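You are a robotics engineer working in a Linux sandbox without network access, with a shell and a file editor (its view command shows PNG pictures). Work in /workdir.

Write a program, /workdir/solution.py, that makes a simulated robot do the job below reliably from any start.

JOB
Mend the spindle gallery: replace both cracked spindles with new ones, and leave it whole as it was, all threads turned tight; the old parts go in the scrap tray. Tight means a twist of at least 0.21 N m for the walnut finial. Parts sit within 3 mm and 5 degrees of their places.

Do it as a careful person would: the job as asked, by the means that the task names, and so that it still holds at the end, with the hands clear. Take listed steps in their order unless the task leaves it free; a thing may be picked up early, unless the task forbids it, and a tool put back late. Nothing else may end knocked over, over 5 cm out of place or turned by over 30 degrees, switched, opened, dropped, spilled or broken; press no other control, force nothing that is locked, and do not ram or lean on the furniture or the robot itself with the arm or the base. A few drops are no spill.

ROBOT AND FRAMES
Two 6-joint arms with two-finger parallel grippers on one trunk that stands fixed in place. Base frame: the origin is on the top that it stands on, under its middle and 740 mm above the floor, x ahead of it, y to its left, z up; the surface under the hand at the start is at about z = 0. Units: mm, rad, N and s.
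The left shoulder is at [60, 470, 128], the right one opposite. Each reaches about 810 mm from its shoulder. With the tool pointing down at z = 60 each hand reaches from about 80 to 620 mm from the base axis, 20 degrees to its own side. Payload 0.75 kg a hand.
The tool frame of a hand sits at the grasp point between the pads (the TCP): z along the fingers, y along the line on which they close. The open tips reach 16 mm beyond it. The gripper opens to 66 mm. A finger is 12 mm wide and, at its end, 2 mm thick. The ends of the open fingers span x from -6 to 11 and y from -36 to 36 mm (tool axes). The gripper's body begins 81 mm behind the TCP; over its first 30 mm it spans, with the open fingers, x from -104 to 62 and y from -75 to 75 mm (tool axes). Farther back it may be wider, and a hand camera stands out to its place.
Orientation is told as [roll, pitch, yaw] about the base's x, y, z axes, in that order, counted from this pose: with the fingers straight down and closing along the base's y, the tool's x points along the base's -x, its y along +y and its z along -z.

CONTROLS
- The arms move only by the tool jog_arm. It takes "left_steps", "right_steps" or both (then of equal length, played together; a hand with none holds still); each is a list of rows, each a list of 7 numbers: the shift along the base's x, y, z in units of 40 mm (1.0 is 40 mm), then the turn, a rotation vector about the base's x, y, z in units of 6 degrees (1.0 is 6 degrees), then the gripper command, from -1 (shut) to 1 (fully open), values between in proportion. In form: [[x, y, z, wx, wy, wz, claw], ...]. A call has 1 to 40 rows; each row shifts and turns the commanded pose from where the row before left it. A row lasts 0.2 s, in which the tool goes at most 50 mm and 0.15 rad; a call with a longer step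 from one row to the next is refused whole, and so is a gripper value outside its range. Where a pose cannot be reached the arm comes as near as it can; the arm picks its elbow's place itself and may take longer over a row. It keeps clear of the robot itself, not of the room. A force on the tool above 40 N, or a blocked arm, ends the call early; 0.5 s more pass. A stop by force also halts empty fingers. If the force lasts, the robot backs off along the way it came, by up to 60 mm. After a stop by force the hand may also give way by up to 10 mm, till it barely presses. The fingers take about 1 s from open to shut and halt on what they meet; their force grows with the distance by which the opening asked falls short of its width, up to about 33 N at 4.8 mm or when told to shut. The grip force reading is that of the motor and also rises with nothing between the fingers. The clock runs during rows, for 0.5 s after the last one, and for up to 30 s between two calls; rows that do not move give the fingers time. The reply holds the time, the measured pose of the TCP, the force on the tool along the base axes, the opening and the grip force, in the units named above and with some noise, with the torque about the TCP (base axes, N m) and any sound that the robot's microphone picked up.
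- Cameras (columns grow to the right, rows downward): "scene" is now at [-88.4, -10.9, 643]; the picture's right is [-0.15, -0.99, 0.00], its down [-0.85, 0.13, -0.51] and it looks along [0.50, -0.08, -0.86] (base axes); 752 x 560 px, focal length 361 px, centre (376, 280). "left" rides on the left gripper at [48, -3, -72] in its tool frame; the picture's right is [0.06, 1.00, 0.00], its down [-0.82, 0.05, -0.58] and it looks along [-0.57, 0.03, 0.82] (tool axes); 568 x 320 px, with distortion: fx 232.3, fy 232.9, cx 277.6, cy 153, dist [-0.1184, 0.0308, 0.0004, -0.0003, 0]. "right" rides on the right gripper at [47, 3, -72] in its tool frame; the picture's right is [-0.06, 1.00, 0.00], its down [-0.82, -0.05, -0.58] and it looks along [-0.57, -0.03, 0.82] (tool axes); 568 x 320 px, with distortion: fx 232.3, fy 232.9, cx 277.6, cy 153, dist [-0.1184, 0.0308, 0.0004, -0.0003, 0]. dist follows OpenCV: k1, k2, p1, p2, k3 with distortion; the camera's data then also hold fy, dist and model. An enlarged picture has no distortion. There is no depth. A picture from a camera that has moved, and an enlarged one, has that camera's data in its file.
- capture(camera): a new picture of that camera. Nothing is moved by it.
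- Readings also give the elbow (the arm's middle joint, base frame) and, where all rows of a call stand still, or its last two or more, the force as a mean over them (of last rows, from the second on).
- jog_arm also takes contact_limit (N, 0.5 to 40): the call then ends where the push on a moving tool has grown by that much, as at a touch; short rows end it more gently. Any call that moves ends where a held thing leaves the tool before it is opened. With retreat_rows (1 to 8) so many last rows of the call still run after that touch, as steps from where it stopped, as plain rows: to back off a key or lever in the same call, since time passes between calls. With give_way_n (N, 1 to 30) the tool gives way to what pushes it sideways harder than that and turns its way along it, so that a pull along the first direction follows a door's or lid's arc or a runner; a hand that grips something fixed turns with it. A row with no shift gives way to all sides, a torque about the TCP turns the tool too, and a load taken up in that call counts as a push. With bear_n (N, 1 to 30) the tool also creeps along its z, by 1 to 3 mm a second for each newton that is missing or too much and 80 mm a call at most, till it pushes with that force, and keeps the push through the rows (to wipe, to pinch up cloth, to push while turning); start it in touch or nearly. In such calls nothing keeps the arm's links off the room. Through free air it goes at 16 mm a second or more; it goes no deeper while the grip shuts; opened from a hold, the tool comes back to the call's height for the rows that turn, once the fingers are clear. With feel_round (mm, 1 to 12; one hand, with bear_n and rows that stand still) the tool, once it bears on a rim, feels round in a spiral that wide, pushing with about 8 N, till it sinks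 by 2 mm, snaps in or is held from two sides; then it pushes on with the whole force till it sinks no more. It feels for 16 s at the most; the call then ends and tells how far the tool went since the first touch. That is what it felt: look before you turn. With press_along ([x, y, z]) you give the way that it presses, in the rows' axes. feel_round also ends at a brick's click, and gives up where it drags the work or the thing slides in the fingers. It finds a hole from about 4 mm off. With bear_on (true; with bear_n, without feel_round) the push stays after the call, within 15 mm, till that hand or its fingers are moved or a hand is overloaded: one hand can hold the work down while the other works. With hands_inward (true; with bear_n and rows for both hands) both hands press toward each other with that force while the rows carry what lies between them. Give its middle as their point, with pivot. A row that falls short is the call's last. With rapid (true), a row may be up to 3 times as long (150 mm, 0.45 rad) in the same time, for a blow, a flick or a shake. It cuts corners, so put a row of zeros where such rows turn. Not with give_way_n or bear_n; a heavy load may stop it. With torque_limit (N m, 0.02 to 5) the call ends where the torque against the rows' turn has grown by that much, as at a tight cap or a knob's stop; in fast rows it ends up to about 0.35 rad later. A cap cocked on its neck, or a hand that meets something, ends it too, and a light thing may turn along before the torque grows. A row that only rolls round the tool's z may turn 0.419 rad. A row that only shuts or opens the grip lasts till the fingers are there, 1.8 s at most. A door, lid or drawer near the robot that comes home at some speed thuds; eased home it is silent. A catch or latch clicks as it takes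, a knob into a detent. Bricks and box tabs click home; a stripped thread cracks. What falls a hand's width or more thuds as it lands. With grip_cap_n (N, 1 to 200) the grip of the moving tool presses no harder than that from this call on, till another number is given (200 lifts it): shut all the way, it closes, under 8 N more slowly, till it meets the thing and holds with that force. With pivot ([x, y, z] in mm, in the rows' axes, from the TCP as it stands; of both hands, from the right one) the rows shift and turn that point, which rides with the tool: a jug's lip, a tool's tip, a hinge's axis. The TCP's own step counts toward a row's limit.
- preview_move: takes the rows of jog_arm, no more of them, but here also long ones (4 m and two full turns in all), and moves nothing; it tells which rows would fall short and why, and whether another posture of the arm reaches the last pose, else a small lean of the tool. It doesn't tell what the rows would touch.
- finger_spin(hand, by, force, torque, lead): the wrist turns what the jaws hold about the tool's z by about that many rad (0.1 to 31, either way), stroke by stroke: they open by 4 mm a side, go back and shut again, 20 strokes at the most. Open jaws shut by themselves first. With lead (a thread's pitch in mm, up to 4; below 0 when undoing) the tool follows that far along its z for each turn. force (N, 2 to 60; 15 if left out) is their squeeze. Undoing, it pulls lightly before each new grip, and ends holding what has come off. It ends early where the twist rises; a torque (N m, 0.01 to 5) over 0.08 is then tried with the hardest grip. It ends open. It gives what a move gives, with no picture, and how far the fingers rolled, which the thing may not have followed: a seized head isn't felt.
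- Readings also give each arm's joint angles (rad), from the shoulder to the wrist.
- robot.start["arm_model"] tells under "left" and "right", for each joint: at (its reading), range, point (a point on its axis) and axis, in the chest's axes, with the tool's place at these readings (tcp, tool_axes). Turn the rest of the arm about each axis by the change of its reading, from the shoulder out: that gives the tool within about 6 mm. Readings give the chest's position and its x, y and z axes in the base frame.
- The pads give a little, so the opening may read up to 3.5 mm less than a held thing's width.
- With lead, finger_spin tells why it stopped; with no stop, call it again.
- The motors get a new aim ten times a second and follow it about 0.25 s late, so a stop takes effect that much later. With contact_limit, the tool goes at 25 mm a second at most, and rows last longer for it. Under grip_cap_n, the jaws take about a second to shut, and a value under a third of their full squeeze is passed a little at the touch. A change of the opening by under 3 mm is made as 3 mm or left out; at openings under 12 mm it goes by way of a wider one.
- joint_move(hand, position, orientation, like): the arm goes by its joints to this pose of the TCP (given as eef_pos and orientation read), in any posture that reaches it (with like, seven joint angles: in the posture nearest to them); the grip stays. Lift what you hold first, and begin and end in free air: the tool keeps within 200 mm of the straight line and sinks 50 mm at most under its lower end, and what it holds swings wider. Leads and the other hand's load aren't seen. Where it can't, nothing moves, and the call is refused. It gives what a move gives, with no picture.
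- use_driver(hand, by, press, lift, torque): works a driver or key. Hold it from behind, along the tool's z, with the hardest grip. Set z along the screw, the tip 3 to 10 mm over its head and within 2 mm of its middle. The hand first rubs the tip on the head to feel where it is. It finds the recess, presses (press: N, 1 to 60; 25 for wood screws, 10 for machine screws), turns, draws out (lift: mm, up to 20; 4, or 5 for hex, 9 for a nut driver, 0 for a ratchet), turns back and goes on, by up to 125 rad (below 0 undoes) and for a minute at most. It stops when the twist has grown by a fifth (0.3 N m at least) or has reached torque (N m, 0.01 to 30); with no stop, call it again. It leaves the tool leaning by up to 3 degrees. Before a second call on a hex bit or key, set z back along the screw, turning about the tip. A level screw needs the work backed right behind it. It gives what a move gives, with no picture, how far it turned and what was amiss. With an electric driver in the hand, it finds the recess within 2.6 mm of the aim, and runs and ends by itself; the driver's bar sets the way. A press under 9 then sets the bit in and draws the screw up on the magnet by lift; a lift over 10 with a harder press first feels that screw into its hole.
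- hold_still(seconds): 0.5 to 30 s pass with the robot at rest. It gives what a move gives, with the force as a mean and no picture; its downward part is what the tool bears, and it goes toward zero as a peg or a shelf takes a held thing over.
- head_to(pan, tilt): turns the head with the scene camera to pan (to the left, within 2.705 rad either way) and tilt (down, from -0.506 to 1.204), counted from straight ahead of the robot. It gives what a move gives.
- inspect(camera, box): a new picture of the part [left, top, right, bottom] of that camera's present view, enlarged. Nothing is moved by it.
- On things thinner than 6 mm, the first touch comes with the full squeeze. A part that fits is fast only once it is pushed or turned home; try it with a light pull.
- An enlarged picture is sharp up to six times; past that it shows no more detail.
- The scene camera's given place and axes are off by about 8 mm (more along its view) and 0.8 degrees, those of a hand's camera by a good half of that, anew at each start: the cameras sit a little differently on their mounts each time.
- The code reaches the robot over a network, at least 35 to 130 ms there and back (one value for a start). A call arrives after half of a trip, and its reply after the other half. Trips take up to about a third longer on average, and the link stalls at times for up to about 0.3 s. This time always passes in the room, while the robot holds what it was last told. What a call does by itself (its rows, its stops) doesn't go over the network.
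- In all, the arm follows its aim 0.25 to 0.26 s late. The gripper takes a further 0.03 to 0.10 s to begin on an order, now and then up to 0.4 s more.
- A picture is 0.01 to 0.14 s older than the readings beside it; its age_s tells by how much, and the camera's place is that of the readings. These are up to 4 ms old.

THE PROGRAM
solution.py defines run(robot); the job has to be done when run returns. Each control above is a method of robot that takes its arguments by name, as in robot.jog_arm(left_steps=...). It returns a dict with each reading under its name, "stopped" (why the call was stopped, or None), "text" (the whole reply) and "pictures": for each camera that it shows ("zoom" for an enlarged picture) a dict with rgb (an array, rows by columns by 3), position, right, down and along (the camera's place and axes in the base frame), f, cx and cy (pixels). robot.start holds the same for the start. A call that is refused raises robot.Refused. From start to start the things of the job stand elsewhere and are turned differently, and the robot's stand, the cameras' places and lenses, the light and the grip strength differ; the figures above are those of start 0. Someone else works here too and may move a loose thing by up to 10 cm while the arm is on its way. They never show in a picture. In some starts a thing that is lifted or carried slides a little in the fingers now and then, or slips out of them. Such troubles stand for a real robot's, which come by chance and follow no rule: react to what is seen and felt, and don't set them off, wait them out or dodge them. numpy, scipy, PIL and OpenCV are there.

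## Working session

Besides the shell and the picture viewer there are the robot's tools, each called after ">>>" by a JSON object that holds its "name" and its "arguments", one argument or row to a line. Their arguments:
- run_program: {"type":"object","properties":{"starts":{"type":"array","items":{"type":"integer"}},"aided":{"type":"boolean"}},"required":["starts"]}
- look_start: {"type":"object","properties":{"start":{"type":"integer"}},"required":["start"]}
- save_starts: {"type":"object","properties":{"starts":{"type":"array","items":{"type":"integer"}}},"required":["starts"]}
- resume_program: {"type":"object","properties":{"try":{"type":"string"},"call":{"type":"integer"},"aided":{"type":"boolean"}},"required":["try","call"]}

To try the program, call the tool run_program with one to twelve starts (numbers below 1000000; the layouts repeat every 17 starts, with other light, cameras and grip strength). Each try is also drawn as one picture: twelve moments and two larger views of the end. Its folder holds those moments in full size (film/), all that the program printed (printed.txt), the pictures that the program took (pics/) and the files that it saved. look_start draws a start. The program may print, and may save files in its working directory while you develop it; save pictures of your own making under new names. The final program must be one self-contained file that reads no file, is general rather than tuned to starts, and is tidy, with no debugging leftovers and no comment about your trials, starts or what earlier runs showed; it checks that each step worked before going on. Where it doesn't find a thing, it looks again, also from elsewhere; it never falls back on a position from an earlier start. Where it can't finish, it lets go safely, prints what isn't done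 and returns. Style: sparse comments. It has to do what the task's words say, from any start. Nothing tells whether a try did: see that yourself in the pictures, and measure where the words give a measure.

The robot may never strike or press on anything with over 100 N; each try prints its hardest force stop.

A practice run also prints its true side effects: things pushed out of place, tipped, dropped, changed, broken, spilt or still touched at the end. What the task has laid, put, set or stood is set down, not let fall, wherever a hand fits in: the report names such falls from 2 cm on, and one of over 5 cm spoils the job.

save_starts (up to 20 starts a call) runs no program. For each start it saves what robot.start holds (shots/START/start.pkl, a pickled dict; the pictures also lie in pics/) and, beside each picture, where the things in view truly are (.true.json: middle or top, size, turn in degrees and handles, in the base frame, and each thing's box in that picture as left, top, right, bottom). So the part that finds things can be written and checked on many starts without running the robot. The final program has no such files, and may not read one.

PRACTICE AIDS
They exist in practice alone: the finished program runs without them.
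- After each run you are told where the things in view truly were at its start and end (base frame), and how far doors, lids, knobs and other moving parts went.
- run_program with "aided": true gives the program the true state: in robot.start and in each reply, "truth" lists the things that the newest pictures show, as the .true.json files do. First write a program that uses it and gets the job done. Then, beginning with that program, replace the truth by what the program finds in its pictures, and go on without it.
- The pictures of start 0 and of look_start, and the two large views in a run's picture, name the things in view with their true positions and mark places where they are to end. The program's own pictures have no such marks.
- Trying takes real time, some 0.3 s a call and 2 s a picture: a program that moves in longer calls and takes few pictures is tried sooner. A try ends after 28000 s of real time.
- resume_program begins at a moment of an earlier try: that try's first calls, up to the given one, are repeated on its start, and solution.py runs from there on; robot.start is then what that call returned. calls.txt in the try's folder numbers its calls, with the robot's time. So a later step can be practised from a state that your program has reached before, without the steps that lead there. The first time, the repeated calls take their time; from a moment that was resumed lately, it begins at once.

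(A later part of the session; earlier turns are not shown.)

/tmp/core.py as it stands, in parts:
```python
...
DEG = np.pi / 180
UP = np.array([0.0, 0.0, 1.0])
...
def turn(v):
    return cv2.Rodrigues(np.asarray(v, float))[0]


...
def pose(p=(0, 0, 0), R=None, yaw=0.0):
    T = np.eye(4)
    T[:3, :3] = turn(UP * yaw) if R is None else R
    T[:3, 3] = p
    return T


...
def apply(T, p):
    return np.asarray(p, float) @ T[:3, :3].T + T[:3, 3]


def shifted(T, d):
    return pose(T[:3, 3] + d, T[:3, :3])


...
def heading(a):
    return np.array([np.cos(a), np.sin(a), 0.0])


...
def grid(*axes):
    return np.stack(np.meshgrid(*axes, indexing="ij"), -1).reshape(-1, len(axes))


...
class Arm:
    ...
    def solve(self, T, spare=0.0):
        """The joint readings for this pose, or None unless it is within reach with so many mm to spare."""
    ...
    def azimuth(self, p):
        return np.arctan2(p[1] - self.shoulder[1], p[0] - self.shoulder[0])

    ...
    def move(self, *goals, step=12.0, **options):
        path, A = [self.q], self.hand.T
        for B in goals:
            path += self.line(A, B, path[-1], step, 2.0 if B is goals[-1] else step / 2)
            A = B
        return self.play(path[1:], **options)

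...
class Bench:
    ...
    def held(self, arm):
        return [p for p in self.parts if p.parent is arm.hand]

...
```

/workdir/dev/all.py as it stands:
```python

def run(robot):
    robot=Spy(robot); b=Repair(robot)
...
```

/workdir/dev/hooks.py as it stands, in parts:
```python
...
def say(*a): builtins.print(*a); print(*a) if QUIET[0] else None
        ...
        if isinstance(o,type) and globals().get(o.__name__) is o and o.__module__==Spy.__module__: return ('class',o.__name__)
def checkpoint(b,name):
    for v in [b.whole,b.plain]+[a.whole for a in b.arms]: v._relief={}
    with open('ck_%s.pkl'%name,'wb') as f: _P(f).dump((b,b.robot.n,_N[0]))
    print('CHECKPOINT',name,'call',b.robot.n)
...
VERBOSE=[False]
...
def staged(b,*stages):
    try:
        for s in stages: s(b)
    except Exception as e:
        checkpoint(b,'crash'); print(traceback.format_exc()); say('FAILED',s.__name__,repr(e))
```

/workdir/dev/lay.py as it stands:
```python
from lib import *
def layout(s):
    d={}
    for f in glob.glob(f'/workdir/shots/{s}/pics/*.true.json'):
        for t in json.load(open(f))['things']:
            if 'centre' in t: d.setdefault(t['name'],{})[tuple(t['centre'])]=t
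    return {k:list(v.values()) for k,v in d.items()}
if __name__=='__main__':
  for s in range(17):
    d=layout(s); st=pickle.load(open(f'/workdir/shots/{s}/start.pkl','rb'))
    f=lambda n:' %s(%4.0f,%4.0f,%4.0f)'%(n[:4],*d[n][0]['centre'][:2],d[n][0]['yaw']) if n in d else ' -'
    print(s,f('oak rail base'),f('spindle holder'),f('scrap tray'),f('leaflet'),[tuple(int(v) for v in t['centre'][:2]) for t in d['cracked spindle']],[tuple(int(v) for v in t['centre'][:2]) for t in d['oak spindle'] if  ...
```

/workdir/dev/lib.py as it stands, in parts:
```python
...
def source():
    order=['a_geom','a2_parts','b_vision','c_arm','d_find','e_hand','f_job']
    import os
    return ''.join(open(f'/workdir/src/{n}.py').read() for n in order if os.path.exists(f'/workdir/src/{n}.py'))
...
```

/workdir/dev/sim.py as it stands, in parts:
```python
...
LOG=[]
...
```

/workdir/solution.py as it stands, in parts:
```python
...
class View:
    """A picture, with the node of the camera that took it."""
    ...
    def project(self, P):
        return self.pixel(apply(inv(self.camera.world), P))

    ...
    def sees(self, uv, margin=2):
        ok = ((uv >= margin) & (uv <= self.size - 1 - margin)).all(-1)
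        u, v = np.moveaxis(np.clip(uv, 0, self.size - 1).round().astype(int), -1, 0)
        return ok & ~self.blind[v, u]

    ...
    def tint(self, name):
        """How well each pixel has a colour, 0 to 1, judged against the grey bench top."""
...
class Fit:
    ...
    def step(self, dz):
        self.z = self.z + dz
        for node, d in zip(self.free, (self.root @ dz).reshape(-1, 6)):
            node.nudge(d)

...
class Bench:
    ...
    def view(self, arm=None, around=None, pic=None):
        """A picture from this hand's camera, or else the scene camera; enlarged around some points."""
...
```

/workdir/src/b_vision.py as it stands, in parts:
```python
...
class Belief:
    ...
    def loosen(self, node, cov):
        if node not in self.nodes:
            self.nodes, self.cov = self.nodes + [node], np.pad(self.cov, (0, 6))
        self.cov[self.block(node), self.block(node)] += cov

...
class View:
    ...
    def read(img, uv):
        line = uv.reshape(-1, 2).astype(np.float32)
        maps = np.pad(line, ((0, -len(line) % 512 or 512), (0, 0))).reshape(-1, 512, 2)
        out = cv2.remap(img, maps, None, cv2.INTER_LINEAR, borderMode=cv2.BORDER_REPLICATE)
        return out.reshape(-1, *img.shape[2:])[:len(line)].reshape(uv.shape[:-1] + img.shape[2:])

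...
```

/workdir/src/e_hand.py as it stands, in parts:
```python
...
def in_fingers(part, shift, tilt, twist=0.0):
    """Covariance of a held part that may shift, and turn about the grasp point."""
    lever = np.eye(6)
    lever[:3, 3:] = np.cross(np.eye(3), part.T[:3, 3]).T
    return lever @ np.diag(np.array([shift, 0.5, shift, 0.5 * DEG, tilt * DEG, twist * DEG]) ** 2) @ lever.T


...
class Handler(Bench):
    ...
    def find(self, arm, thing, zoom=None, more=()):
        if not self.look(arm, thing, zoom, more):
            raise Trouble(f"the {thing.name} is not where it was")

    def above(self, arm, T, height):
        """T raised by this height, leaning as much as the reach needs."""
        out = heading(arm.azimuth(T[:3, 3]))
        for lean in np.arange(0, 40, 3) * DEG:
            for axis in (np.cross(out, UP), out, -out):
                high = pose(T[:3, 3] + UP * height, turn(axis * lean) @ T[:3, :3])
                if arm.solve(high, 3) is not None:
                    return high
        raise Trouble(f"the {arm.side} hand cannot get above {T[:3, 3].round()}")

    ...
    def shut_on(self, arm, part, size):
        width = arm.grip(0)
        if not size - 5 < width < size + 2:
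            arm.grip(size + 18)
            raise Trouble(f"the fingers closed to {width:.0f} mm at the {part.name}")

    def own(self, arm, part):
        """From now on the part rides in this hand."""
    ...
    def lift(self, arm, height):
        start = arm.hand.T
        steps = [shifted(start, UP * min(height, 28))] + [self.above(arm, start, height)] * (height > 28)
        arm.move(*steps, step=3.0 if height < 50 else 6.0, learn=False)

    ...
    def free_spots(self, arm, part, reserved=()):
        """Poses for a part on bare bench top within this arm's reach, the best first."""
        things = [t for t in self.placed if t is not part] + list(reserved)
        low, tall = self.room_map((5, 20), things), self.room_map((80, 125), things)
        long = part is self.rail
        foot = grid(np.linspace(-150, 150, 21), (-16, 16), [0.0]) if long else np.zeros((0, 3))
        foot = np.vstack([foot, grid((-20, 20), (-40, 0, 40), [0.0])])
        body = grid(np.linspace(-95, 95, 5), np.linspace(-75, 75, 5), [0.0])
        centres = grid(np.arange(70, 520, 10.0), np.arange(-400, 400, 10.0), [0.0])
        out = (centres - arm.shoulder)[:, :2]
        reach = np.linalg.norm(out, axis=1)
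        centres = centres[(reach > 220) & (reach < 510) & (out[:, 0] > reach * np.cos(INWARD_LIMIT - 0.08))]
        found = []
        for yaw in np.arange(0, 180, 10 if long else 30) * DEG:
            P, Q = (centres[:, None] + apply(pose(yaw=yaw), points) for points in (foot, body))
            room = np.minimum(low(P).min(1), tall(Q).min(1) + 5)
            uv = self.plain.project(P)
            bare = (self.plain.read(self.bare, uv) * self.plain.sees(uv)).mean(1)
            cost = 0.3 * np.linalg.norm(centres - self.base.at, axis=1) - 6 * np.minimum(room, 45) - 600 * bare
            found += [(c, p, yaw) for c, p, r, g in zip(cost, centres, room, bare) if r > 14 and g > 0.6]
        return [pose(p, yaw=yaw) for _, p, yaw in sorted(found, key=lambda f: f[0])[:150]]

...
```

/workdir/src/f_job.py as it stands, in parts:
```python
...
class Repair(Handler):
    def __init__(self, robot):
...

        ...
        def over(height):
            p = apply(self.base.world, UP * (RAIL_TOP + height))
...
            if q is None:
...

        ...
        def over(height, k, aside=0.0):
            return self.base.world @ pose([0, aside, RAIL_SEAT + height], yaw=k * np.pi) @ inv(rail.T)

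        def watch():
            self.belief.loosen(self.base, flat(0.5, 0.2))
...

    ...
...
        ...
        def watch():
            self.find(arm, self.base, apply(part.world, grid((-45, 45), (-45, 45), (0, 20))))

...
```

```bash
        """Whether the pictures show as much of this thing as they should."""
        hits = self.hits[self.owner == self.things.index(thing)]
        return hits.sum() + 5 >= least * len(hits)
''')
open(p,'w').write(s)
E
cat > /workdir/src/f_job.py <<'E'


# ---------------------------------------------------------------- the job

FINIAL_GRIP, RAIL_GRIP, COLLAR_GRIP, BELLY = 22.5, 20.0, 104.0, 58.0
ROLL_LIMIT, PITCH, SURELY_ON, THREAD_LENGTH, TIGHT = 2.7, 1.25, 6.7, 7.5, 0.37


class Repair(Handler):
    def __init__(self, robot):
        super().__init__(robot)
        self.cracked, self.spares, self.tight, self.carried = None, [], False, np.zeros(3)

    def survey(self):
        for arm in self.arms:
            self.find_fingers(arm, self.robot.start["pictures"][arm.side])
        for arm in self.arms:
            self.park(arm)
        view = self.plain = self.view()
        self.bare = view.tint("grey")
        centres, yaws = grid(np.arange(80, 560, 5.0), np.arange(-450, 450, 5.0), [0.0]), np.arange(-180, 0, 4) * DEG
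        self.search(self.base, view, rectangle(300, 32, RAIL_TOP), "wood", centres, yaws)
        self.search(self.holder, view, rectangle(184, 96, HOLDER_TOP), "wood", centres, yaws + np.pi / 2)
        self.search(self.tray, view, rectangle(130, 190, 30), "red", centres, yaws)
        self.search(self.leaflet, view, LEAFLET_FACE, "pale", grid(np.arange(380, 760, 8.0), np.arange(-250, 250, 8.0), [0.0]),
                    np.arange(-135, -45, 3) * DEG)
        self.fit([self.gallery_view()], self.group(self.base))
        self.find_spares()

    def gallery_view(self):
        return self.view(around=apply(self.base.world, grid((-160, 160), (-50, 50), (0, 180))))

    def find_spares(self):
        view = self.view(around=apply(self.holder.world, grid((-100, 100), (-50, 50), (0, 130))))
        self.fit([view], [self.holder])
        spares = [Node("spindle", pose((x, y, HOLDER_TOP - TENON)), SPINDLE, self.holder) for x, y in HOLDER_SLOTS]
        shares = []
        for spare in spares:
            outline = Outline(view, [spare])
            offset, clear = outline.search(view.project(outline.placed(outline.P)), 2.0)
            shares.append(((np.abs(offset) < 2.0) & (clear > 0.25)).sum() / max(40, len(offset)))
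        print("   spares", np.array(shares))  #D
        self.spares = [spares[i] for i in np.argsort(shares)[-2:]]
        self.parts += self.spares
        self.fit([view], self.group(self.holder))

    def find_cracked(self):
        """The two spindles that are greyer than the others."""
        for arm in self.arms:
            self.park(arm)
        view = self.gallery_view()
        self.fit([view], self.group(self.base))
        warmth = {}
        for spindle in self.spindles.values():
            P = apply(spindle.world, grid((-3, 0, 3), (-3, 0, 3), np.arange(30, 112, 6.0)))
            uv = view.project(P)
            seen = view.sees(uv) & ~hidden(P, view.camera.at, [t for t in self.group(self.base) if t is not spindle])
            r, _, b = view.read(view.smooth, uv[seen]).T + 4
            warmth[spindle] = np.median(np.log(r / b))
        print("   warmth", np.array(list(warmth.values())))  #D
        self.cracked = sorted(warmth, key=warmth.get)[:2]

    # ------------------------------------------------------------ the gallery

    def upright_reach(self, arm, p):
        """By how many mm the arm can work upright over the stud of a gallery at p."""
        out = (p - arm.shoulder)[..., :2]
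        reach = np.linalg.norm(out, axis=-1)
        inward = np.arccos(out[..., 0] / reach) + arm.error[0] * -1
        return np.minimum(np.minimum(533 - reach, reach - 230), (INWARD_LIMIT - 0.015 - inward) * reach)

    def stud_arm(self):
        """The arm that reaches the stud best; the other one makes way."""
        arm, other = sorted(self.arms, key=lambda a: -self.upright_reach(a, self.base.at))
        self.park(other)
        return arm

    def carry_gallery(self, arm, shift):
        """Take the whole gallery by its finial and set it down a little further on."""
        base, top = self.base, UP * (RAIL_TOP + FINIAL_GRIP)
        options = [(yaw, lean * DEG) for lean in (0, 8, 16, 24) for yaw in turns(arm.azimuth(base.at))]
        options = [o for o in options if arm.solve(grasp_at(base.at + shift + top + UP * 25, *o), 8) is not None]
        option = self.choose(arm, options, lambda *o: grasp_at(base.at + top, *o), 55, [self.finial], 25, 3)
        self.reach_for(arm, self.finial, lambda: grasp_at(base.at + top, *option), 55)
        self.shut_on(arm, self.finial, 33)
        start, before = arm.hand.T, base.at
        try:
            arm.load = WEIGHT[base.name]
            arm.move(shifted(start, UP * 10), step=2.0, learn=False)
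            arm.move(shifted(start, UP * 10 + shift), step=4.0, learn=False)
            arm.move(shifted(start, shift), step=1.5, learn=False)
        finally:
            arm.load = 0.0
            base.T = shifted(base.T, (arm.hand.at - start[:3, 3]) * [1, 1, 0])
            self.belief.loosen(base, flat(4, 3))
            self.carried += base.at - before
        arm.move(shifted(start, shift - UP * 2), step=1.5, learn=False)
        arm.grip(58)
        self.lift(arm, 45)
        self.find(arm, base)
        print("   carried", shift, base.at - before, yaw_of(base.T) / DEG)  #D

    def free_shifts(self, shifts):
        """Those of these shifts that take the gallery past everything else."""
        room = self.room_map((5, 20), [t for t in self.placed if t is not self.base])
        outline = apply(self.base.world, np.vstack([grid(np.linspace(-150, 150, 16), (-22, 22), [0.0]),
                                                    grid((-126, -98, 98, 126), (-48, 48), [0.0])]))
        gaps = np.min([room(outline + k * shifts[:, None]).min(1) for k in (0.25, 0.5, 0.75, 1)], axis=0)
        return shifts[gaps >= min(20, room(outline).min() - 2)]

    def bring_within_reach(self):
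        shifts = self.free_shifts(grid(np.arange(-160, 161, 5.0), np.arange(-160, 161, 5.0), [0.0]))
        ways = [(shift, arm) for arm in self.arms for shift in shifts[self.upright_reach(arm, self.base.at + shifts) > 25]]
        if not ways:
            raise Trouble("the gallery cannot be brought within reach")
        shift, arm = min(ways, key=lambda way: np.linalg.norm(way[0]))
        self.park(self.other(arm))
        self.carry_gallery(arm, shift)

    def put_back(self):
        shifts = self.free_shifts(-self.carried * np.linspace(0.8, 0, 9)[:, None])
        self.carry_gallery(self.stud_arm(), shifts[0])
        self.carried *= 0

    # ------------------------------------------------------------ the finial

    def finial_grasp(self, arm, twist, offset=0.0):
        T = tool_pose(self.finial.at + UP * FINIAL_GRIP, arm.azimuth(self.finial.at))
        q = arm.solve(T)
        if q is None:
            raise Trouble("the finial is out of reach")
        return T @ pose(yaw=twist - arm.spin * q[5]) @ pose([-offset, 0, 0])

    def finial_height(self):
        return apply(inv(self.base.world), self.finial.at)[2] - RAIL_TOP

    def regrip(self, arm, twist, offset=0.0):
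        """Take the finial on its stud afresh, with the wrist at this angle."""
        if np.linalg.norm(arm.hand.at - self.finial.at - UP * FINIAL_GRIP) > 12:
            self.reach_for(arm, self.finial, lambda: self.finial_grasp(arm, 0.0, offset), 55)
        elif arm.claw == -1:
            arm.press(0)
            arm.grip(52)
        if abs(twist - arm.twist) > 0.05:
            arm.roll(twist - arm.twist, 0.4)
        self.belief.loosen(self.finial, spread(0, 0, 0, 0.1))
        self.belief.loosen(self.base, flat(1.0, 1.0))
        self.settle(arm, self.finial, lambda: self.finial_grasp(arm, twist, offset), 0.8)
        self.shut_on(arm, self.finial, 33)

    def stroke(self, arm, angle, step, torque, force=3.5):
        """Turn the finial on its stud, bearing down so that the gallery stays put."""
        arm.press(force)
        before = arm.twist
        stopped = arm.roll(angle, step, torque_limit=torque)
        self.finial.T = shifted(self.finial.T, UP * PITCH * (before - arm.twist) / (2 * np.pi))
        print("   stroke %.2f" % self.finial_height(), self.base.at, "%.1f" % (yaw_of(self.base.T) / DEG), arm.torque, "%.2f" % arm.twist)  #D
        return stopped

    def comes_off(self, arm):
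        """Pull a little, and see whether the finial leaves the gallery behind."""
        finial, base = self.finial, self.base
        arm.press(0)
        self.belief.loosen(finial, spread(0, 0, 0, 0.5))
        self.belief.loosen(base, flat(1.0, 1.0))
        self.find(arm, base)
        before, start, saved = self.finial_height(), arm.hand.T, self.belief.save()
        self.own(arm, finial)
        self.lift(arm, 8)
        rise = arm.hand.at[2] - start[2, 3]
        base.T = shifted(base.T, UP * rise / 2)
        self.belief.loosen(base, spread(1, 0.5, 1, 4))
        self.belief.loosen(finial, spread(0, 0, 0, 2))
        seen = self.look(arm, base)
        print("   pull", before, self.finial_height(), rise, base.at)  #D
        if seen and self.finial_height() > before + 3 and base.at[2] < 2:
            base.T = pose(base.at * [1, 1, 0], yaw=yaw_of(base.T))
            self.belief.reset(base, flat(1.5, 0.5))
            return True
        arm.load = 0.0
        arm.move(shifted(start, -UP * 4), step=2.0, learn=False)
        self.belief.restore(saved)
        return False

    def unscrew(self):
        arm = self.stud_arm()
        self.regrip(arm, 0.0, PAD_MIDDLE)
        self.stroke(arm, -1.0, 0.05, 0.6, 5)
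        for _ in range(16):
            self.regrip(arm, ROLL_LIMIT)
            height = self.finial_height()
            last = height > SURELY_ON - 0.35
            angle = ROLL_LIMIT + arm.twist
            self.stroke(arm, -(angle if last else min(angle, (SURELY_ON - height) / PITCH * 2 * np.pi)), 0.3, 0.2)
            if last and self.comes_off(arm):
                return self.lift(arm, 20)
        raise Trouble("the finial does not come off")

    def set_finial_aside(self, arm):
        rail, in_hand = self.rail, inv(grasp_at(UP * RAIL_GRIP, 0.0))
        self.put_aside(arm, self.finial, [Node(rail.name, self.spot_for(arm, rail, in_hand), RAIL)] if rail.parent else [])

    def take_finial(self):
        arm, part = self.stud_arm(), self.finial
        yaw, = self.choose(arm, [(y,) for y in turns(arm.azimuth(part.at))],
                           lambda y: tool_pose(part.at + UP * FINIAL_GRIP, y), 55, [part])
        self.reach_for(arm, part, lambda: tool_pose(part.at + UP * FINIAL_GRIP, yaw), 55, 0.6)
        self.shut_on(arm, part, 33)
        self.own(arm, part)
        self.lift(arm, 40)

    def lower_in(self, arm, part, seat, over, top, watch, depth=5.0, then=None):
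        """Lower a held part past the height at which it meets its seat. over(h) holds it h above the seat."""
        lead = np.zeros(3)

        def offset():
            return part.at - apply(self.base.world, seat)

        for attempt in range(8):
            for _ in range(3):
                arm.home(shifted(over(top + 2.5), lead), 0.45)
                watch()
                if np.hypot(*(offset() - lead)[:2]) < 0.6 and abs(offset()[2] - top - 2.5) < 1.5:
                    break
            before = offset()  #D
            arm.move(shifted(over(top - depth), lead), step=1.2, learn=False)
            if then:
                then()
            self.belief.loosen(part, in_fingers(part, 0.5, 0.7, 0.2))
            watch()
            miss = offset() * [1, 1, 0]
            print("   lower", part.name, top, attempt, before, offset(), "tilt %.1f" % (tilt_of(part.world) / DEG))  #D
            if offset()[2] < top - 1.8:
                return
            lead = lead - 0.6 * miss if np.linalg.norm(miss - lead) > 1 else 1.3 * heading(2.4 * attempt)
            arm.move(shifted(arm.hand.T, UP * 4), step=2.0, learn=False)
        raise Trouble(f"the {part.name} does not go in")

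    def start_thread(self, arm):
        part = self.finial

        def over(height):
            p = apply(self.base.world, UP * (RAIL_TOP + height))
            q = arm.solve(upright_at(part.T, p, arm.azimuth(p)))
            if q is None:
                raise Trouble("the stud is out of reach")
            return upright_at(part.T, p, arm.azimuth(p) + ROLL_LIMIT + arm.spin * q[5])

        def first_turn():
            arm.press(3.5)
            arm.roll(ROLL_LIMIT - arm.twist, 0.2, torque_limit=0.2)

        self.travel(arm, self.above(arm, over(10) @ pose([-30, 0, 0]), 40))
        self.belief.loosen(part, in_fingers(part, 1.5, 2))
        self.find(arm, self.base)
        arm.move(self.above(arm, over(10), 15), over(16))
        self.lower_in(arm, part, UP * RAIL_TOP, over, STUD_TOP - RAIL_TOP, lambda: self.find(arm, self.base), 5, first_turn)
        truth(self.robot, "base", "finial")  #D
        self.disown(arm, part, self.base, pose(UP * (RAIL_TOP + THREAD_LENGTH - PITCH * (arm.twist + ROLL_LIMIT) / (2 * np.pi))))
        self.belief.loosen(part, spread(0, 0, 0, 0.4))

    def screw_down(self):
        arm = self.stud_arm()
        for _ in range(14):
            self.regrip(arm, -ROLL_LIMIT)
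            stopped = self.stroke(arm, ROLL_LIMIT - arm.twist, 0.25 if self.finial_height() > 2 else 0.1, 0.13)
            if stopped and self.finial_height() < 1.5 and self.tighten(arm):
                self.tight = True
                return self.lift(arm, 45)
        raise Trouble("the finial does not come tight")

    def tighten(self, arm):
        """Turn on in small steps till the wrist feels the wanted twist, and open the fingers under that load."""
        self.regrip(arm, 0.0, PAD_MIDDLE)
        arm.press(5)
        for _ in range(40):
            arm.roll(0.04, 0.04)
            print("   twist %.2f" % arm.twist, arm.torque, arm.width)  #D
            if arm.torque[2] > TIGHT:
                arm.grip(60)
                arm.press(0)
                return True
        return False

    # ------------------------------------------------------------ the handrail

    def take_rail(self):
        arm, rail = self.stud_arm(), self.rail

        def grasp(k):
            return grasp_at(rail.at + UP * RAIL_GRIP, yaw_of(rail.world) + k * np.pi)

        ends = sorted((0, 1), key=lambda k: abs(wrap(yaw_of(rail.world) + k * np.pi - arm.azimuth(rail.at))))
        k, = self.choose(arm, [(k,) for k in ends], grasp, 55, self.group(rail.chain()[-1]))
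        self.reach_for(arm, rail, lambda: grasp(k), 55, 0.8)
        self.shut_on(arm, rail, 32)
        self.own(arm, rail)
        self.lift(arm, 42)

    def seat_rail(self, arm):
        rail = self.rail

        def over(height, k, aside=0.0):
            return self.base.world @ pose([0, aside, RAIL_SEAT + height], yaw=k * np.pi) @ inv(rail.T)

        def watch():
            self.belief.loosen(self.base, flat(0.5, 0.2))
            self.find(arm, self.base, more=[self.gallery_view()])

        k = min((0, 1), key=lambda k: abs(wrap(tool_yaw(over(0, k)) - arm.azimuth(self.base.at))))
        aside = 60 * np.sign(apply(inv(self.base.world), arm.shoulder)[1])
        self.travel(arm, self.above(arm, over(30, k, aside), 20))
        self.belief.loosen(rail, in_fingers(rail, 2, 1.5, 0.3))
        self.find(arm, self.base)
        arm.move(self.above(arm, over(30, k), 12), over(33, k))
        for top in (STUD_TOP - RAIL_SEAT, TENON):
            self.lower_in(arm, rail, UP * RAIL_SEAT, lambda h: over(h, k), top, watch, 6)
        arm.move(over(-2, k), step=1.5, learn=False)
        arm.press(4)
        watch()
        print("   down", apply(inv(self.base.world), rail.at), wrap(yaw_of(rail.world) - yaw_of(self.base.world), np.pi) / DEG, tilt_of(rail.world) / DEG)  #D
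        truth(self.robot, "base", "handrail")  #D
        self.let_go(arm, rail, 55, self.base, pose(UP * RAIL_SEAT, yaw=k * np.pi))
        self.lift(arm, 45)

    # ------------------------------------------------------------ the spindles

    def slot_grasp(self, x, ignore):
        """The yaw and lean with which the left hand works at this slot."""
        p = apply(self.base.world, [x, 0, BASE_TOP - TENON + COLLAR_GRIP])
        options = [(yaw, lean * DEG) for lean in (0, 10, 20, 30) for yaw in turns(self.left.azimuth(p), 10)]
        return self.choose(self.left, options, lambda *o: grasp_at(p, *o), 36, ignore, 30, 9)

    def take_spindle(self, arm, part, yaw, lean):
        self.park(self.other(arm))
        self.reach_for(arm, part, lambda: grasp_at(apply(part.world, UP * COLLAR_GRIP), yaw, lean), 36, 0.8, 35)
        self.shut_on(arm, part, 18)
        self.own(arm, part)
        self.lift(arm, 40)

    def pull(self, part):
        x = next(x for x in SLOTS if self.spindles[x] is part)
        self.take_spindle(self.left, part, *self.slot_grasp(x, [part]))

    def empty_slots(self):
        return [x for x in SLOTS if self.spindles[x].parent is not self.base]

    def take_spare(self):
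        arm, part = self.left, next(s for s in self.spares if s.parent is self.holder)
        _, lean = self.slot_grasp(self.empty_slots()[0], [])
        p = apply(part.world, UP * COLLAR_GRIP)
        yaw, = self.choose(arm, [(y,) for y in turns(arm.azimuth(p))], lambda y: grasp_at(p, y, lean), 36, [part])
        self.take_spindle(arm, part, yaw, lean)

    def hand_over(self, part):
        """The left hand holds the spindle out aslant, and the right hand takes it across its middle."""
        left, right = self.arms

        def held_out(p, yaw, slant):
            back = inv(part.T)
            T = pose(p, turn(UP * yaw) @ turn([0, -slant, 0])) @ pose(-UP * BELLY)
            return T @ pose(yaw=-tool_yaw(back)) @ back

        def across(T, short=0.0):
            x = -T[:3, 2]
            z = unit(np.cross(x, np.cross(x, UP)))
            return pose(apply(T, UP * (BELLY - 4)), np.array([x, np.cross(z, x), z]).T) @ pose([-PAD_MIDDLE, 0, -6 - short])

        options = [((x, y, z), -np.pi / 2, slant * DEG) for z in (240, 290) for x in (250, 200, 320)
                   for y in (-40, 20, -100) for slant in (45, 35)]
        options = [o for o in options if right.solve(across(held_out(*o) @ part.T), 12) is not None]
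        option = self.choose(left, options, held_out, 18, (), 0, 30)
        print("   meet", option)  #D
        self.travel(left, held_out(*option))
        self.belief.loosen(part, in_fingers(part, 2, 3))
        self.find(left, part)
        right.grip(60)
        self.travel(right, across(part.world, 80))
        self.find(right, part)
        right.move(across(part.world, 30))
        self.find(right, part)
        right.move(across(part.world), step=5)
        self.settle(right, part, lambda: across(part.world), 1.5)
        self.shut_on(right, part, 19)
        left.grip(45)
        left.load = 0.0
        self.own(right, part)
        left.move(shifted(left.hand.T, part.world[:3, 2] * 45), step=6)
        self.park(left)

    def scrap(self, part):
        arm, tray = self.right, self.tray
        across = 20 if any(s.parent is tray for s in self.cracked) else -20

        def lying(k, height=0.0):
            T = tray.world @ pose([across, 0, 13.5 + height], yaw=np.pi / 2 + k * np.pi)
            T = T @ pose(R=turn([0, np.pi / 2, 0])) @ pose(-UP * BELLY)
            return min((T @ pose(yaw=a) @ inv(part.T) for a in np.arange(360) * DEG), key=lambda F: F[2, 2])

        ends = sorted((0, 1), key=lambda k: abs(wrap(tool_yaw(lying(k)) - arm.azimuth(tray.at))))
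        k, = self.choose(arm, [(k,) for k in ends], lying, 30, [part])
        self.travel(arm, lying(k, 80))
        self.belief.loosen(part, in_fingers(part, 2, 3))
        self.find(arm, tray)
        arm.home(lying(k, 14), 2.0)
        arm.touch_down(30)
        print("   down", apply(inv(tray.world), apply(part.world, UP * BELLY)))  #D
        self.let_go(arm, part, 30, tray, inv(tray.world) @ part.world)
        self.belief.loosen(part, flat(8, 5))
        self.lift(arm, 60)

    def insert(self, part):
        arm, x = self.left, self.empty_slots()[0]
        yaw, _ = self.slot_grasp(x, [part])

        def over(height):
            return upright_at(part.T, apply(self.base.world, [x, 0, BASE_TOP + height]), yaw)

        def watch():
            self.find(arm, self.base, apply(part.world, grid((-45, 45), (-45, 45), (0, 20))))

        self.travel(arm, self.above(arm, over(0), 50))
        self.belief.loosen(part, in_fingers(part, 2, 2))
        self.find(arm, self.base, apply(part.world, grid((-30, 30), (-30, 30), (-40, 40))))
        arm.move(over(20), over(5))
        self.lower_in(arm, part, [x, 0, BASE_TOP - TENON], lambda h: over(h - TENON), TENON, watch, 6)
        arm.move(over(-TENON - 2), step=1.5, learn=False)
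        self.belief.loosen(part, in_fingers(part, 1, 1))
        self.find(arm, self.base)
        print("   in slot", apply(inv(self.base.world), part.at), tilt_of(part.world) / DEG)  #D
        self.let_go(arm, part, 36, self.base, pose([x, 0, BASE_TOP - TENON]))
        self.spindles[x] = part
        self.lift(arm, 45)

    # ------------------------------------------------------------ the order of work

    def swapped(self):
        return bool(self.cracked) and all(s.parent is self.tray for s in self.cracked) and not self.empty_slots()

    def next_step(self):
        """What is to be done next, as a method and its arguments; None when all is done."""
        base, rail, finial = self.base, self.rail, self.finial
        for arm in self.arms:
            for part in self.held(arm):
                if part is finial:
                    return (self.start_thread if self.swapped() else self.set_finial_aside), arm
                if part is rail:
                    return (self.seat_rail, arm) if self.swapped() else (self.put_aside, arm, rail)
                if part in self.spares:
                    return self.insert, part
                return (self.hand_over if arm is self.left else self.scrap), part
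        if not self.swapped():
            if finial.parent is base:
                near = max(self.upright_reach(arm, base.at) for arm in self.arms) > 13
                return (self.unscrew if near else self.bring_within_reach),
            if rail.parent is base:
                return self.take_rail,
            if not self.cracked:
                return self.find_cracked,
            old = [s for s in self.cracked if s.parent is base]
            return (self.pull, old[0]) if old else (self.take_spare,)
        if rail.parent is not base:
            return self.take_rail,
        if finial.parent is not base:
            return self.take_finial,
        if not self.tight:
            return self.screw_down,
        return (self.put_back,) if np.linalg.norm(self.carried) > 30 else None

    def work(self):
        self.survey()
        while step := self.next_step():
            say("STEP", step[0].__name__, self.robot.n) if VERBOSE[0] else print("STEP", step[0].__name__, self.robot.n)  #D
            checkpoint(self, "%03d_%s" % (self.robot.n, step[0].__name__))  #D
            step[0](*step[1:])
        for arm in self.arms:
            self.park(arm)
E
python3 - <<'E'
p='/workdir/src/d_find.py'; s=open(p).read()
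s=s.replace('''    def held(self, arm):''','''    def other(self, arm):
        return self.left if arm is self.right else self.right

    def held(self, arm):''')
s=s.replace('''        other = self.left if arm is self.right else self.right
        gap = min(P[:, 2].min() + (10 if ignore else 0), cdist(P, np.vstack(other.parts())).min() - 10)''','''        gap = min(P[:, 2].min() + (10 if ignore else 0), cdist(P, np.vstack(self.other(arm).parts())).min() - 10)''')
open(p,'w').write(s)
p='/workdir/src/f_job.py'; s=open(p).read()
s=s.replace("+ arm.error[0] * -1","- arm.error[0]")
open(p,'w').write(s)
E
cat > dev/all.py <<'E'

def run(robot):
    robot=Spy(robot); b=Repair(robot)
    staged(b,Repair.work)
E
cat > dev/sim.py <<'E'
"""kinematic dry run from a survey state: python3 sim.py [layouts]"""
import sys; sys.path.insert(0,'/workdir/dev')
from lib import source
exec(source()+open('/workdir/dev/hooks.py').read())
import glob
from lay import layout
class Dummy:
    n=0; truth=None
LOG=[]
def print(*a): LOG.append(' '.join(str(x) for x in a))
def checkpoint(*a): pass
class FakeFit:
    def agrees(self,*a): return True
    def support(self,*a): return 100,1.0
Bench.fit=lambda *a,**k: FakeFit()
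Bench.view=lambda *a,**k: None
B=[None]; W={}
def note(k,v):
    st=[l for l in LOG if l.startswith('STEP')][-1].split()[1] if any(l.startswith('STEP') for l in LOG) else '-'
    if v<W.get(k,(1e9,))[0]: W[k]=(round(float(v),3),st)
def setq(arm,q):
    arm.q=np.array(q); arm.hand.T=arm.forward(arm.q+arm.error); arm.command=arm.hand.T
def play(self,path,*a,**k):
    for q in path:
        note('margin',self.margin(q)); T=self.forward(q); note('reach',WRIST_REACH-np.linalg.norm(T[:3,3]-200*T[:3,2]-self.shoulder))
    if path: setq(self,path[-1])
Arm.play=play
Arm.anchor=lambda s:None
Arm.press=lambda s,f:None
def roll(self,angle,*a,**k):
    b=B[0]; stop=None
    if self.claw==-1 and angle>0 and b.finial.parent is b.base and b.finial_height()-angle/2/np.pi*PITCH<0: self.torque=np.array([0,0,1.]); stop='t'
    q=self.q.copy(); q[5]+=self.spin*angle; setq(self,q); note('margin',self.margin(q)); return stop
Arm.roll=roll
def grip(self,w,**k):
    self.claw=float(np.clip(2*w/66-1,-1,1)); self.width=w; return w
Arm.grip=grip
def shut_on(self,arm,part,size): arm.claw=-1; arm.width=size
Handler.shut_on=shut_on
def td(self,d):
    b=B[0]; p=b.held(self)[0]; self.move(shifted(self.hand.T,-UP*(14 if p.name=='spindle' else 18))); return True
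Arm.touch_down=td
def comes_off(self,arm):
    if self.finial_height()<7.4: return False
    self.own(arm,self.finial); self.lift(arm,8); return True
Repair.comes_off=comes_off
def fc(self):
    for a in self.arms: self.park(a)
    xs=min(((-84.,42.),(84.,-42.)),key=lambda xs:sum(min(np.linalg.norm(self.spindles[x].at[:2]-np.array(t['centre'][:2])) for x in xs) for t in L['cracked spindle']))
    self.cracked=[self.spindles[x] for x in xs]
Repair.find_cracked=fc
Repair.survey=lambda s:None
_rg=Bench.route_gap; _tr=Bench.travel
def route_gap(self,arm,route):
    g=_rg(self,arm,route); self._best=max(self._best,g); self._n+=1; return g
def travel(self,arm,T):
    self._best=-1e9; self._n=0; _tr(self,arm,T); note('route',self._best); note('tries',-self._n)
Bench.route_gap=route_gap; Bench.travel=travel
_ch=Handler.choose
def choose(self,arm,options,tool,width,ignore,*a):
    o=_ch(self,arm,options,tool,width,ignore,*a); note('room',self.clearance(arm,arm.solve(tool(*o)),width,ignore)); return o
Handler.choose=choose
_sg=Repair.slot_grasp
def sg(self,*a):
    r=_sg(self,*a); note('-lean',-r[1]/DEG); return r
Repair.slot_grasp=sg
def make(s):
    global L
    L=layout(s)
    f=glob.glob(f'/workdir/runs/039_start{s}/ck_survey.pkl')+sorted(glob.glob(f'/workdir/runs/*_start{s}/ck_00*.pkl'))
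    if not f: return None
    b=resume(Dummy(),f[0][len('/workdir/runs/'):]); b.cracked,b.tight,b.carried=None,False,np.zeros(3)
    for a in b.arms: a.spin=np.sign(a.axes[5]@a.tool0[:3,2]); a.limits[0,1]=INWARD_LIMIT
    return b
if __name__=='__main__':
  for s in [int(a) for a in sys.argv[1:]] or range(17):
    b=B[0]=make(s); LOG.clear(); W.clear(); t=time.time()
    if b is None: continue
    try: b.work(); r='ok'
    except Exception as e: r='FAILED %r in %s'%(e,[l for l in LOG if l.startswith('STEP')][-1]); tb=traceback.format_exc(); r+=' '+str([l.strip().split(',')[-1] for l in tb.split('\n') if 'line' in l])
    builtins.print(s,r,'%.0fs'%(time.time()-t),b.stud_arm().side if r=='ok' else '',W,[l.strip() for l in LOG if l.strip().startswith(('spot','carried'))])
E
cd dev && timeout 570 python3 sim.py
```

```text
5 ok 14s left {'margin': (0.066, 'fc'), 'reach': (-3.768, 'hand_over'), 'route': (-0.443, 'hand_over'), 'tries': (-60.0, 'hand_over'), 'room': (7.145, 'scrap'), '-lean': (-0.0, 'pull')} ['spot [500. 380.   0.] -150.00000000000003', 'spot [180. 100.   0.] -70.00000000000001']
6 ok 15s right {'margin': (0.0, 'hand_over'), 'reach': (2.406, 'take_rail'), 'route': (-3.021, 'hand_over'), 'tries': (-54.0, 'hand_over'), 'room': (7.155, 'scrap'), '-lean': (-10.0, 'pull')} ['spot [ 180. -140.    0.] 0.0', 'spot [ 410. -320.    0.] 100.0']
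7 ok 22s left {'room': (5.751, 'bring_within_reach'), 'margin': (0.03, 'insert'), 'reach': (3.212, 'take_rail'), 'route': (-13.951, 'insert'), 'tries': (-60.0, 'hand_over'), '-lean': (-0.0, 'pull')} ['carried [-15.  15.   0.] [-15.  15.   0.] -119.1448448342135', 'spot [160. 180.   0.] -30.000000000000004', 'spot [260. 150.   0.] 50.0']
8 ok 22s left {'margin': (0.036, 'hand_over'), 'reach': (4.332, 'unscrew'), 'route': (-3.024, 'insert'), 'tries': (-60.0, 'hand_over'), 'room': (7.171, 'scrap'), '-lean': (-0.0, 'pull')} ['spot [490. 370.   0.] 59.99999999999999', 'spot [190. 120.   0.] -100.00000000000001']
9 ok 22s right {'margin': (0.082, 'hand_over'), 'reach': (0.788, 'hand_over'), 'route': (-3.886, 'insert'), 'tries': (-58.0, 'hand_over'), 'room': (7.193, 'scrap'), '-lean': (-20.0, 'pull')} ['spot [200. -80.   0.] -60.00000000000002', 'spot [ 430. -400.    0.] 100.0']
10 ok 20s right {'margin': (0.037, 'insert'), 'reach': (2.397, 'insert'), 'route': (-1.268, 'insert'), 'tries': (-59.0, 'hand_over'), 'room': (7.141, 'scrap'), '-lean': (-10.0, 'pull')} ['spot [ 480. -220.    0.] 0.0', 'spot [ 420. -360.    0.] -70.00000000000001']
11 ok 15s right {'margin': (0.026, 'insert'), 'reach': (11.444, 'pull'), 'route': (-5.535, 'insert'), 'tries': (-44.0, 'hand_over'), 'room': (7.13, 'scrap'), '-lean': (-20.0, 'pull')} ['spot [ 330. -110.    0.] 90.0', 'spot [ 470. -370.    0.] 59.99999999999999']
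12 ok 15s left {'margin': (0.042, 'take_spare'), 'reach': (4.758, 'pull'), 'route': (-13.711, 'insert'), 'tries': (-60.0, 'hand_over'), 'room': (7.163, 'scrap'), '-lean': (-0.0, 'pull')} ['spot [410. 290.   0.] 180.0', 'spot [220. 130.   0.] -150.00000000000003']
13 ok 19s left {'margin': (0.06, 'insert'), 'reach': (43.667, 'unscrew'), 'route': (-6.94, 'insert'), 'tries': (-46.0, 'hand_over'), 'room': (7.22, 'scrap'), '-lean': (-0.0, 'pull')} ['spot [510. 390.   0.] 29.999999999999996', 'spot [200. 240.   0.] -10.000000000000004']
14 FAILED Trouble('the left hand has no free way to [153. 106. 184.]') in STEP insert 7 [' in <module>', ' in work', ' in insert', ' in travel', ' in travel'] 11s  {'room': (7.169, 'scrap'), 'margin': (0.028, 'take_spare'), 'reach': (14.571, 'pull'), 'route': (-6.3, 'hand_over'), 'tries': (-49.0, 'hand_over'), '-lean': (-10.0, 'pull')} ['carried [15. 10.  0.] [15. 10.  0.] -60.62549046283168', 'spot [300. 110.   0.] -60.00000000000002', 'spot [430. 390.   0.] 140.0']
15 FAILED Trouble('the left hand has no free way to [409.  -5. 185.]') in STEP insert 7 [' in <module>', ' in work', ' in insert', ' in travel', ' in travel'] 18s  {'room': (7.197, 'scrap'), 'margin': (0.065, 'take_spare'), 'reach': (1.796, 'take_rail'), 'route': (-1.389, 'hand_over'), 'tries': (-60.0, 'hand_over'), '-lean': (-20.0, 'pull')} ['carried [-40.  60.   0.] [-40.  60.   0.] -70.5482950374841', 'spot [260.  30.   0.] 119.99999999999999', 'spot [420. 370.   0.] -70.00000000000001']
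16 ok 16s left {'margin': (0.05, 'hand_over'), 'reach': (1.972, 'unscrew'), 'route': (-5.328, 'hand_over'), 'tries': (-47.0, 'hand_over'), 'room': (7.222, 'scrap'), '-lean': (-10.0, 'pull')} ['spot [310.  90.   0.] -60.00000000000002', 'spot [420. 370.   0.] -20.000000000000014']
```

```bash
cd /workdir && python3 - <<'E'
p='src/e_hand.py'; s=open(p).read()
s=s.replace('''        out = heading(arm.azimuth(T[:3, 3]))
        for lean in np.arange(0, 40, 3) * DEG:
            for axis in (np.cross(out, UP), out, -out):
                high = pose(T[:3, 3] + UP * height, turn(axis * lean) @ T[:3, :3])
''','''        out = heading(arm.azimuth(T[:3, 3]))
        foot = ([(T @ part.T)[:3, 3] for part in self.held(arm)] + [T[:3, 3]])[0]
        for lean in np.arange(0, 40, 3) * DEG:
            for axis in (np.cross(out, UP), out, -out):
                high = pose(foot + UP * height, turn(axis * lean)) @ shifted(T, -foot)
''')
s=s.replace("if arm.solve(high, 3) is not None","if arm.solve(high, 8) is not None")
open(p,'w').write(s)
p='src/f_job.py'; s=open(p).read()
s=s.replace('''        self.shut_on(arm, part, 18)
        self.own(arm, part)
        self.lift(arm, 40)''','''        self.shut_on(arm, part, 18)
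        self.own(arm, part)
        self.lift(arm, 135)''')
s=s.replace('''        self.travel(arm, self.above(arm, over(0), 50))
        self.belief.loosen(part, in_fingers(part, 2, 2))
        self.find(arm, self.base, apply(part.world, grid((-30, 30), (-30, 30), (-40, 40))))
        arm.move(over(20), over(5))
''','''        self.travel(arm, self.above(arm, over(0), 130))
        self.belief.loosen(part, in_fingers(part, 2, 2))
        self.find(arm, self.base)
        arm.move(self.above(arm, over(0), 115), self.above(arm, over(0), 35))
        watch()
        arm.move(over(15), over(5))
''')
open(p,'w').write(s)
p='dev/sim.py'; s=open(p).read()
s=s.replace("note('tries',-self._n)","note('tries',-self._n); self._n>8 and print('  slow',[l for l in LOG if l.startswith('STEP')][-1].split()[1],arm.side,T[:3,3].round(),self._n,round(self._best))")
s=s.replace("('spot','carried')","('slow',)")
open(p,'w').write(s)
E
cd dev && timeout 570 python3 sim.py
```

```text
5 ok 7s left {'margin': (0.066, 'fc'), 'reach': (4.256, 'pull'), 'route': (0.09, 'start_thread'), 'tries': (-4.0, 'fc'), 'room': (7.145, 'scrap'), '-lean': (-0.0, 'pull')} []
6 ok 8s right {'margin': (0.017, 'insert'), 'reach': (4.961, 'insert'), 'route': (1.025, 'seat_rail'), 'tries': (-4.0, 'seat_rail'), 'room': (7.155, 'scrap'), '-lean': (-10.0, 'pull')} []
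7 ok 9s left {'room': (5.751, 'bring_within_reach'), 'margin': (0.103, 'take_rail'), 'reach': (6.963, 'insert'), 'route': (0.227, 'put_aside'), 'tries': (-6.0, 'take_rail'), '-lean': (-0.0, 'pull')} []
8 ok 9s left {'margin': (0.072, 'take_rail'), 'reach': (4.332, 'unscrew'), 'route': (0.966, 'take_rail'), 'tries': (-6.0, 'take_rail'), 'room': (7.171, 'scrap'), '-lean': (-0.0, 'pull')} []
9 ok 8s right {'margin': (0.115, 'take_finial'), 'reach': (5.887, 'insert'), 'route': (2.0, 'set_finial_aside'), 'tries': (-4.0, 'put_aside'), 'room': (7.193, 'scrap'), '-lean': (-20.0, 'pull')} []
10 ok 8s right {'margin': (0.049, 'take_spare'), 'reach': (4.286, 'pull'), 'route': (0.365, 'insert'), 'tries': (-12.0, 'scrap'), 'room': (7.141, 'scrap'), '-lean': (-10.0, 'pull')} ['slow scrap right [ 192. -299.   99.] 12 3']
11 ok 8s right {'margin': (0.045, 'start_thread'), 'reach': (5.504, 'insert'), 'route': (2.0, 'set_finial_aside'), 'tries': (-4.0, 'seat_rail'), 'room': (7.13, 'scrap'), '-lean': (-20.0, 'pull')} []
12 ok 8s left {'margin': (0.042, 'take_spare'), 'reach': (4.758, 'pull'), 'route': (2.0, 'set_finial_aside'), 'tries': (-6.0, 'take_rail'), 'room': (7.163, 'scrap'), '-lean': (-0.0, 'pull')} []
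13 ok 9s left {'margin': (0.06, 'insert'), 'reach': (34.686, 'insert'), 'route': (0.308, 'take_rail'), 'tries': (-16.0, 'put_aside'), 'room': (7.22, 'scrap'), '-lean': (-0.0, 'pull')} ['slow put_aside left [198. 240.  60.] 16 2', 'slow take_rail left [202. 240. 120.] 16 0']
14 ok 8s left {'room': (7.169, 'scrap'), 'margin': (0.028, 'take_spare'), 'reach': (6.439, 'insert'), 'route': (0.275, 'insert'), 'tries': (-6.0, 'seat_rail'), '-lean': (-10.0, 'pull')} []
15 ok 7s left {'room': (7.197, 'scrap'), 'margin': (0.065, 'take_spare'), 'reach': (8.616, 'insert'), 'route': (0.351, 'unscrew'), 'tries': (-3.0, 'seat_rail'), '-lean': (-20.0, 'pull')} []
16 ok 7s left {'margin': (0.054, 'unscrew'), 'reach': (4.782, 'insert'), 'route': (1.429, 'hand_over'), 'tries': (-4.0, 'put_aside'), 'room': (7.222, 'scrap'), '-lean': (-10.0, 'pull')} []
```

```bash
cd /workdir && python3 - <<'E'
p='dev/hooks.py'; s=open(p).read()
s=s.replace('''def checkpoint(b,name):
    for v in [b.whole,b.plain]+[a.whole for a in b.arms]: v._relief={}
''','''def _vget(v): return dict(pic=dict(rgb=cv2.imencode('.jpg',v.rgb,[cv2.IMWRITE_JPEG_QUALITY,92])[1],f=v.f[0],fy=v.f[1],cx=v.c[0]+.5,cy=v.c[1]+.5,dist=v.dist),camera=v.camera,blind=np.packbits(v.blind))
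def _vset(v,d):
    if 'pic' not in d: return vars(v).update(d)
    v.__init__(dict(d['pic'],rgb=cv2.imdecode(d['pic']['rgb'],1)),d['camera']); v.blind=np.unpackbits(d['blind'])[:v.blind.size].reshape(v.blind.shape)>0
View.__getstate__=_vget; View.__setstate__=_vset
def checkpoint(b,name):
''')
s=s.replace("say('FAILED',s.__name__,repr(e))","say('FAILED',b.robot.n,repr(e),[l.split()[-1] for l in traceback.format_exc().split('\\n') if ', in ' in l][1:])")
open(p,'w').write(s)
p='src/f_job.py'; s=open(p).read()
s=s.replace('''self.bare = view.tint("grey")''','''self.bare = (255 * view.tint("grey")).astype(np.uint8)''')
s=s.replace('''say("STEP", step[0].__name__, self.robot.n) if VERBOSE[0] else print("STEP", step[0].__name__, self.robot.n)''','''print("STEP", step[0].__name__, self.robot.n)''')
open(p,'w').write(s)
p='src/e_hand.py'; s=open(p).read()
s=s.replace('''            bare = (self.plain.read(self.bare, uv) * self.plain.sees(uv)).mean(1)''','''            bare = (self.plain.read(self.bare, uv) / 255 * self.plain.sees(uv)).mean(1)''')
s=s.replace('''            uv = self.plain.project(P)
''','''            uv = self.plain.project(np.hstack([P, Q]))
''')
open(p,'w').write(s)
p='dev/mk.py'
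open(p,'w').write('''import sys
sys.path.insert(0,'/workdir/dev')
from lib import source
src=source()
if len(sys.argv)==1: src=''.join(l for l in src.splitlines(True) if not l.rstrip().endswith('#D'))
open('/workdir/solution.py','w').write(src+''.join(open(f).read() for f in sys.argv[1:]))
''')
E
python3 dev/mk.py dev/hooks.py dev/all.py; df -h /workdir | tail -1; du -sh runs
```

```text
/dev/vda        252G  3.1G   79G   4% /
1.7G	runs
```

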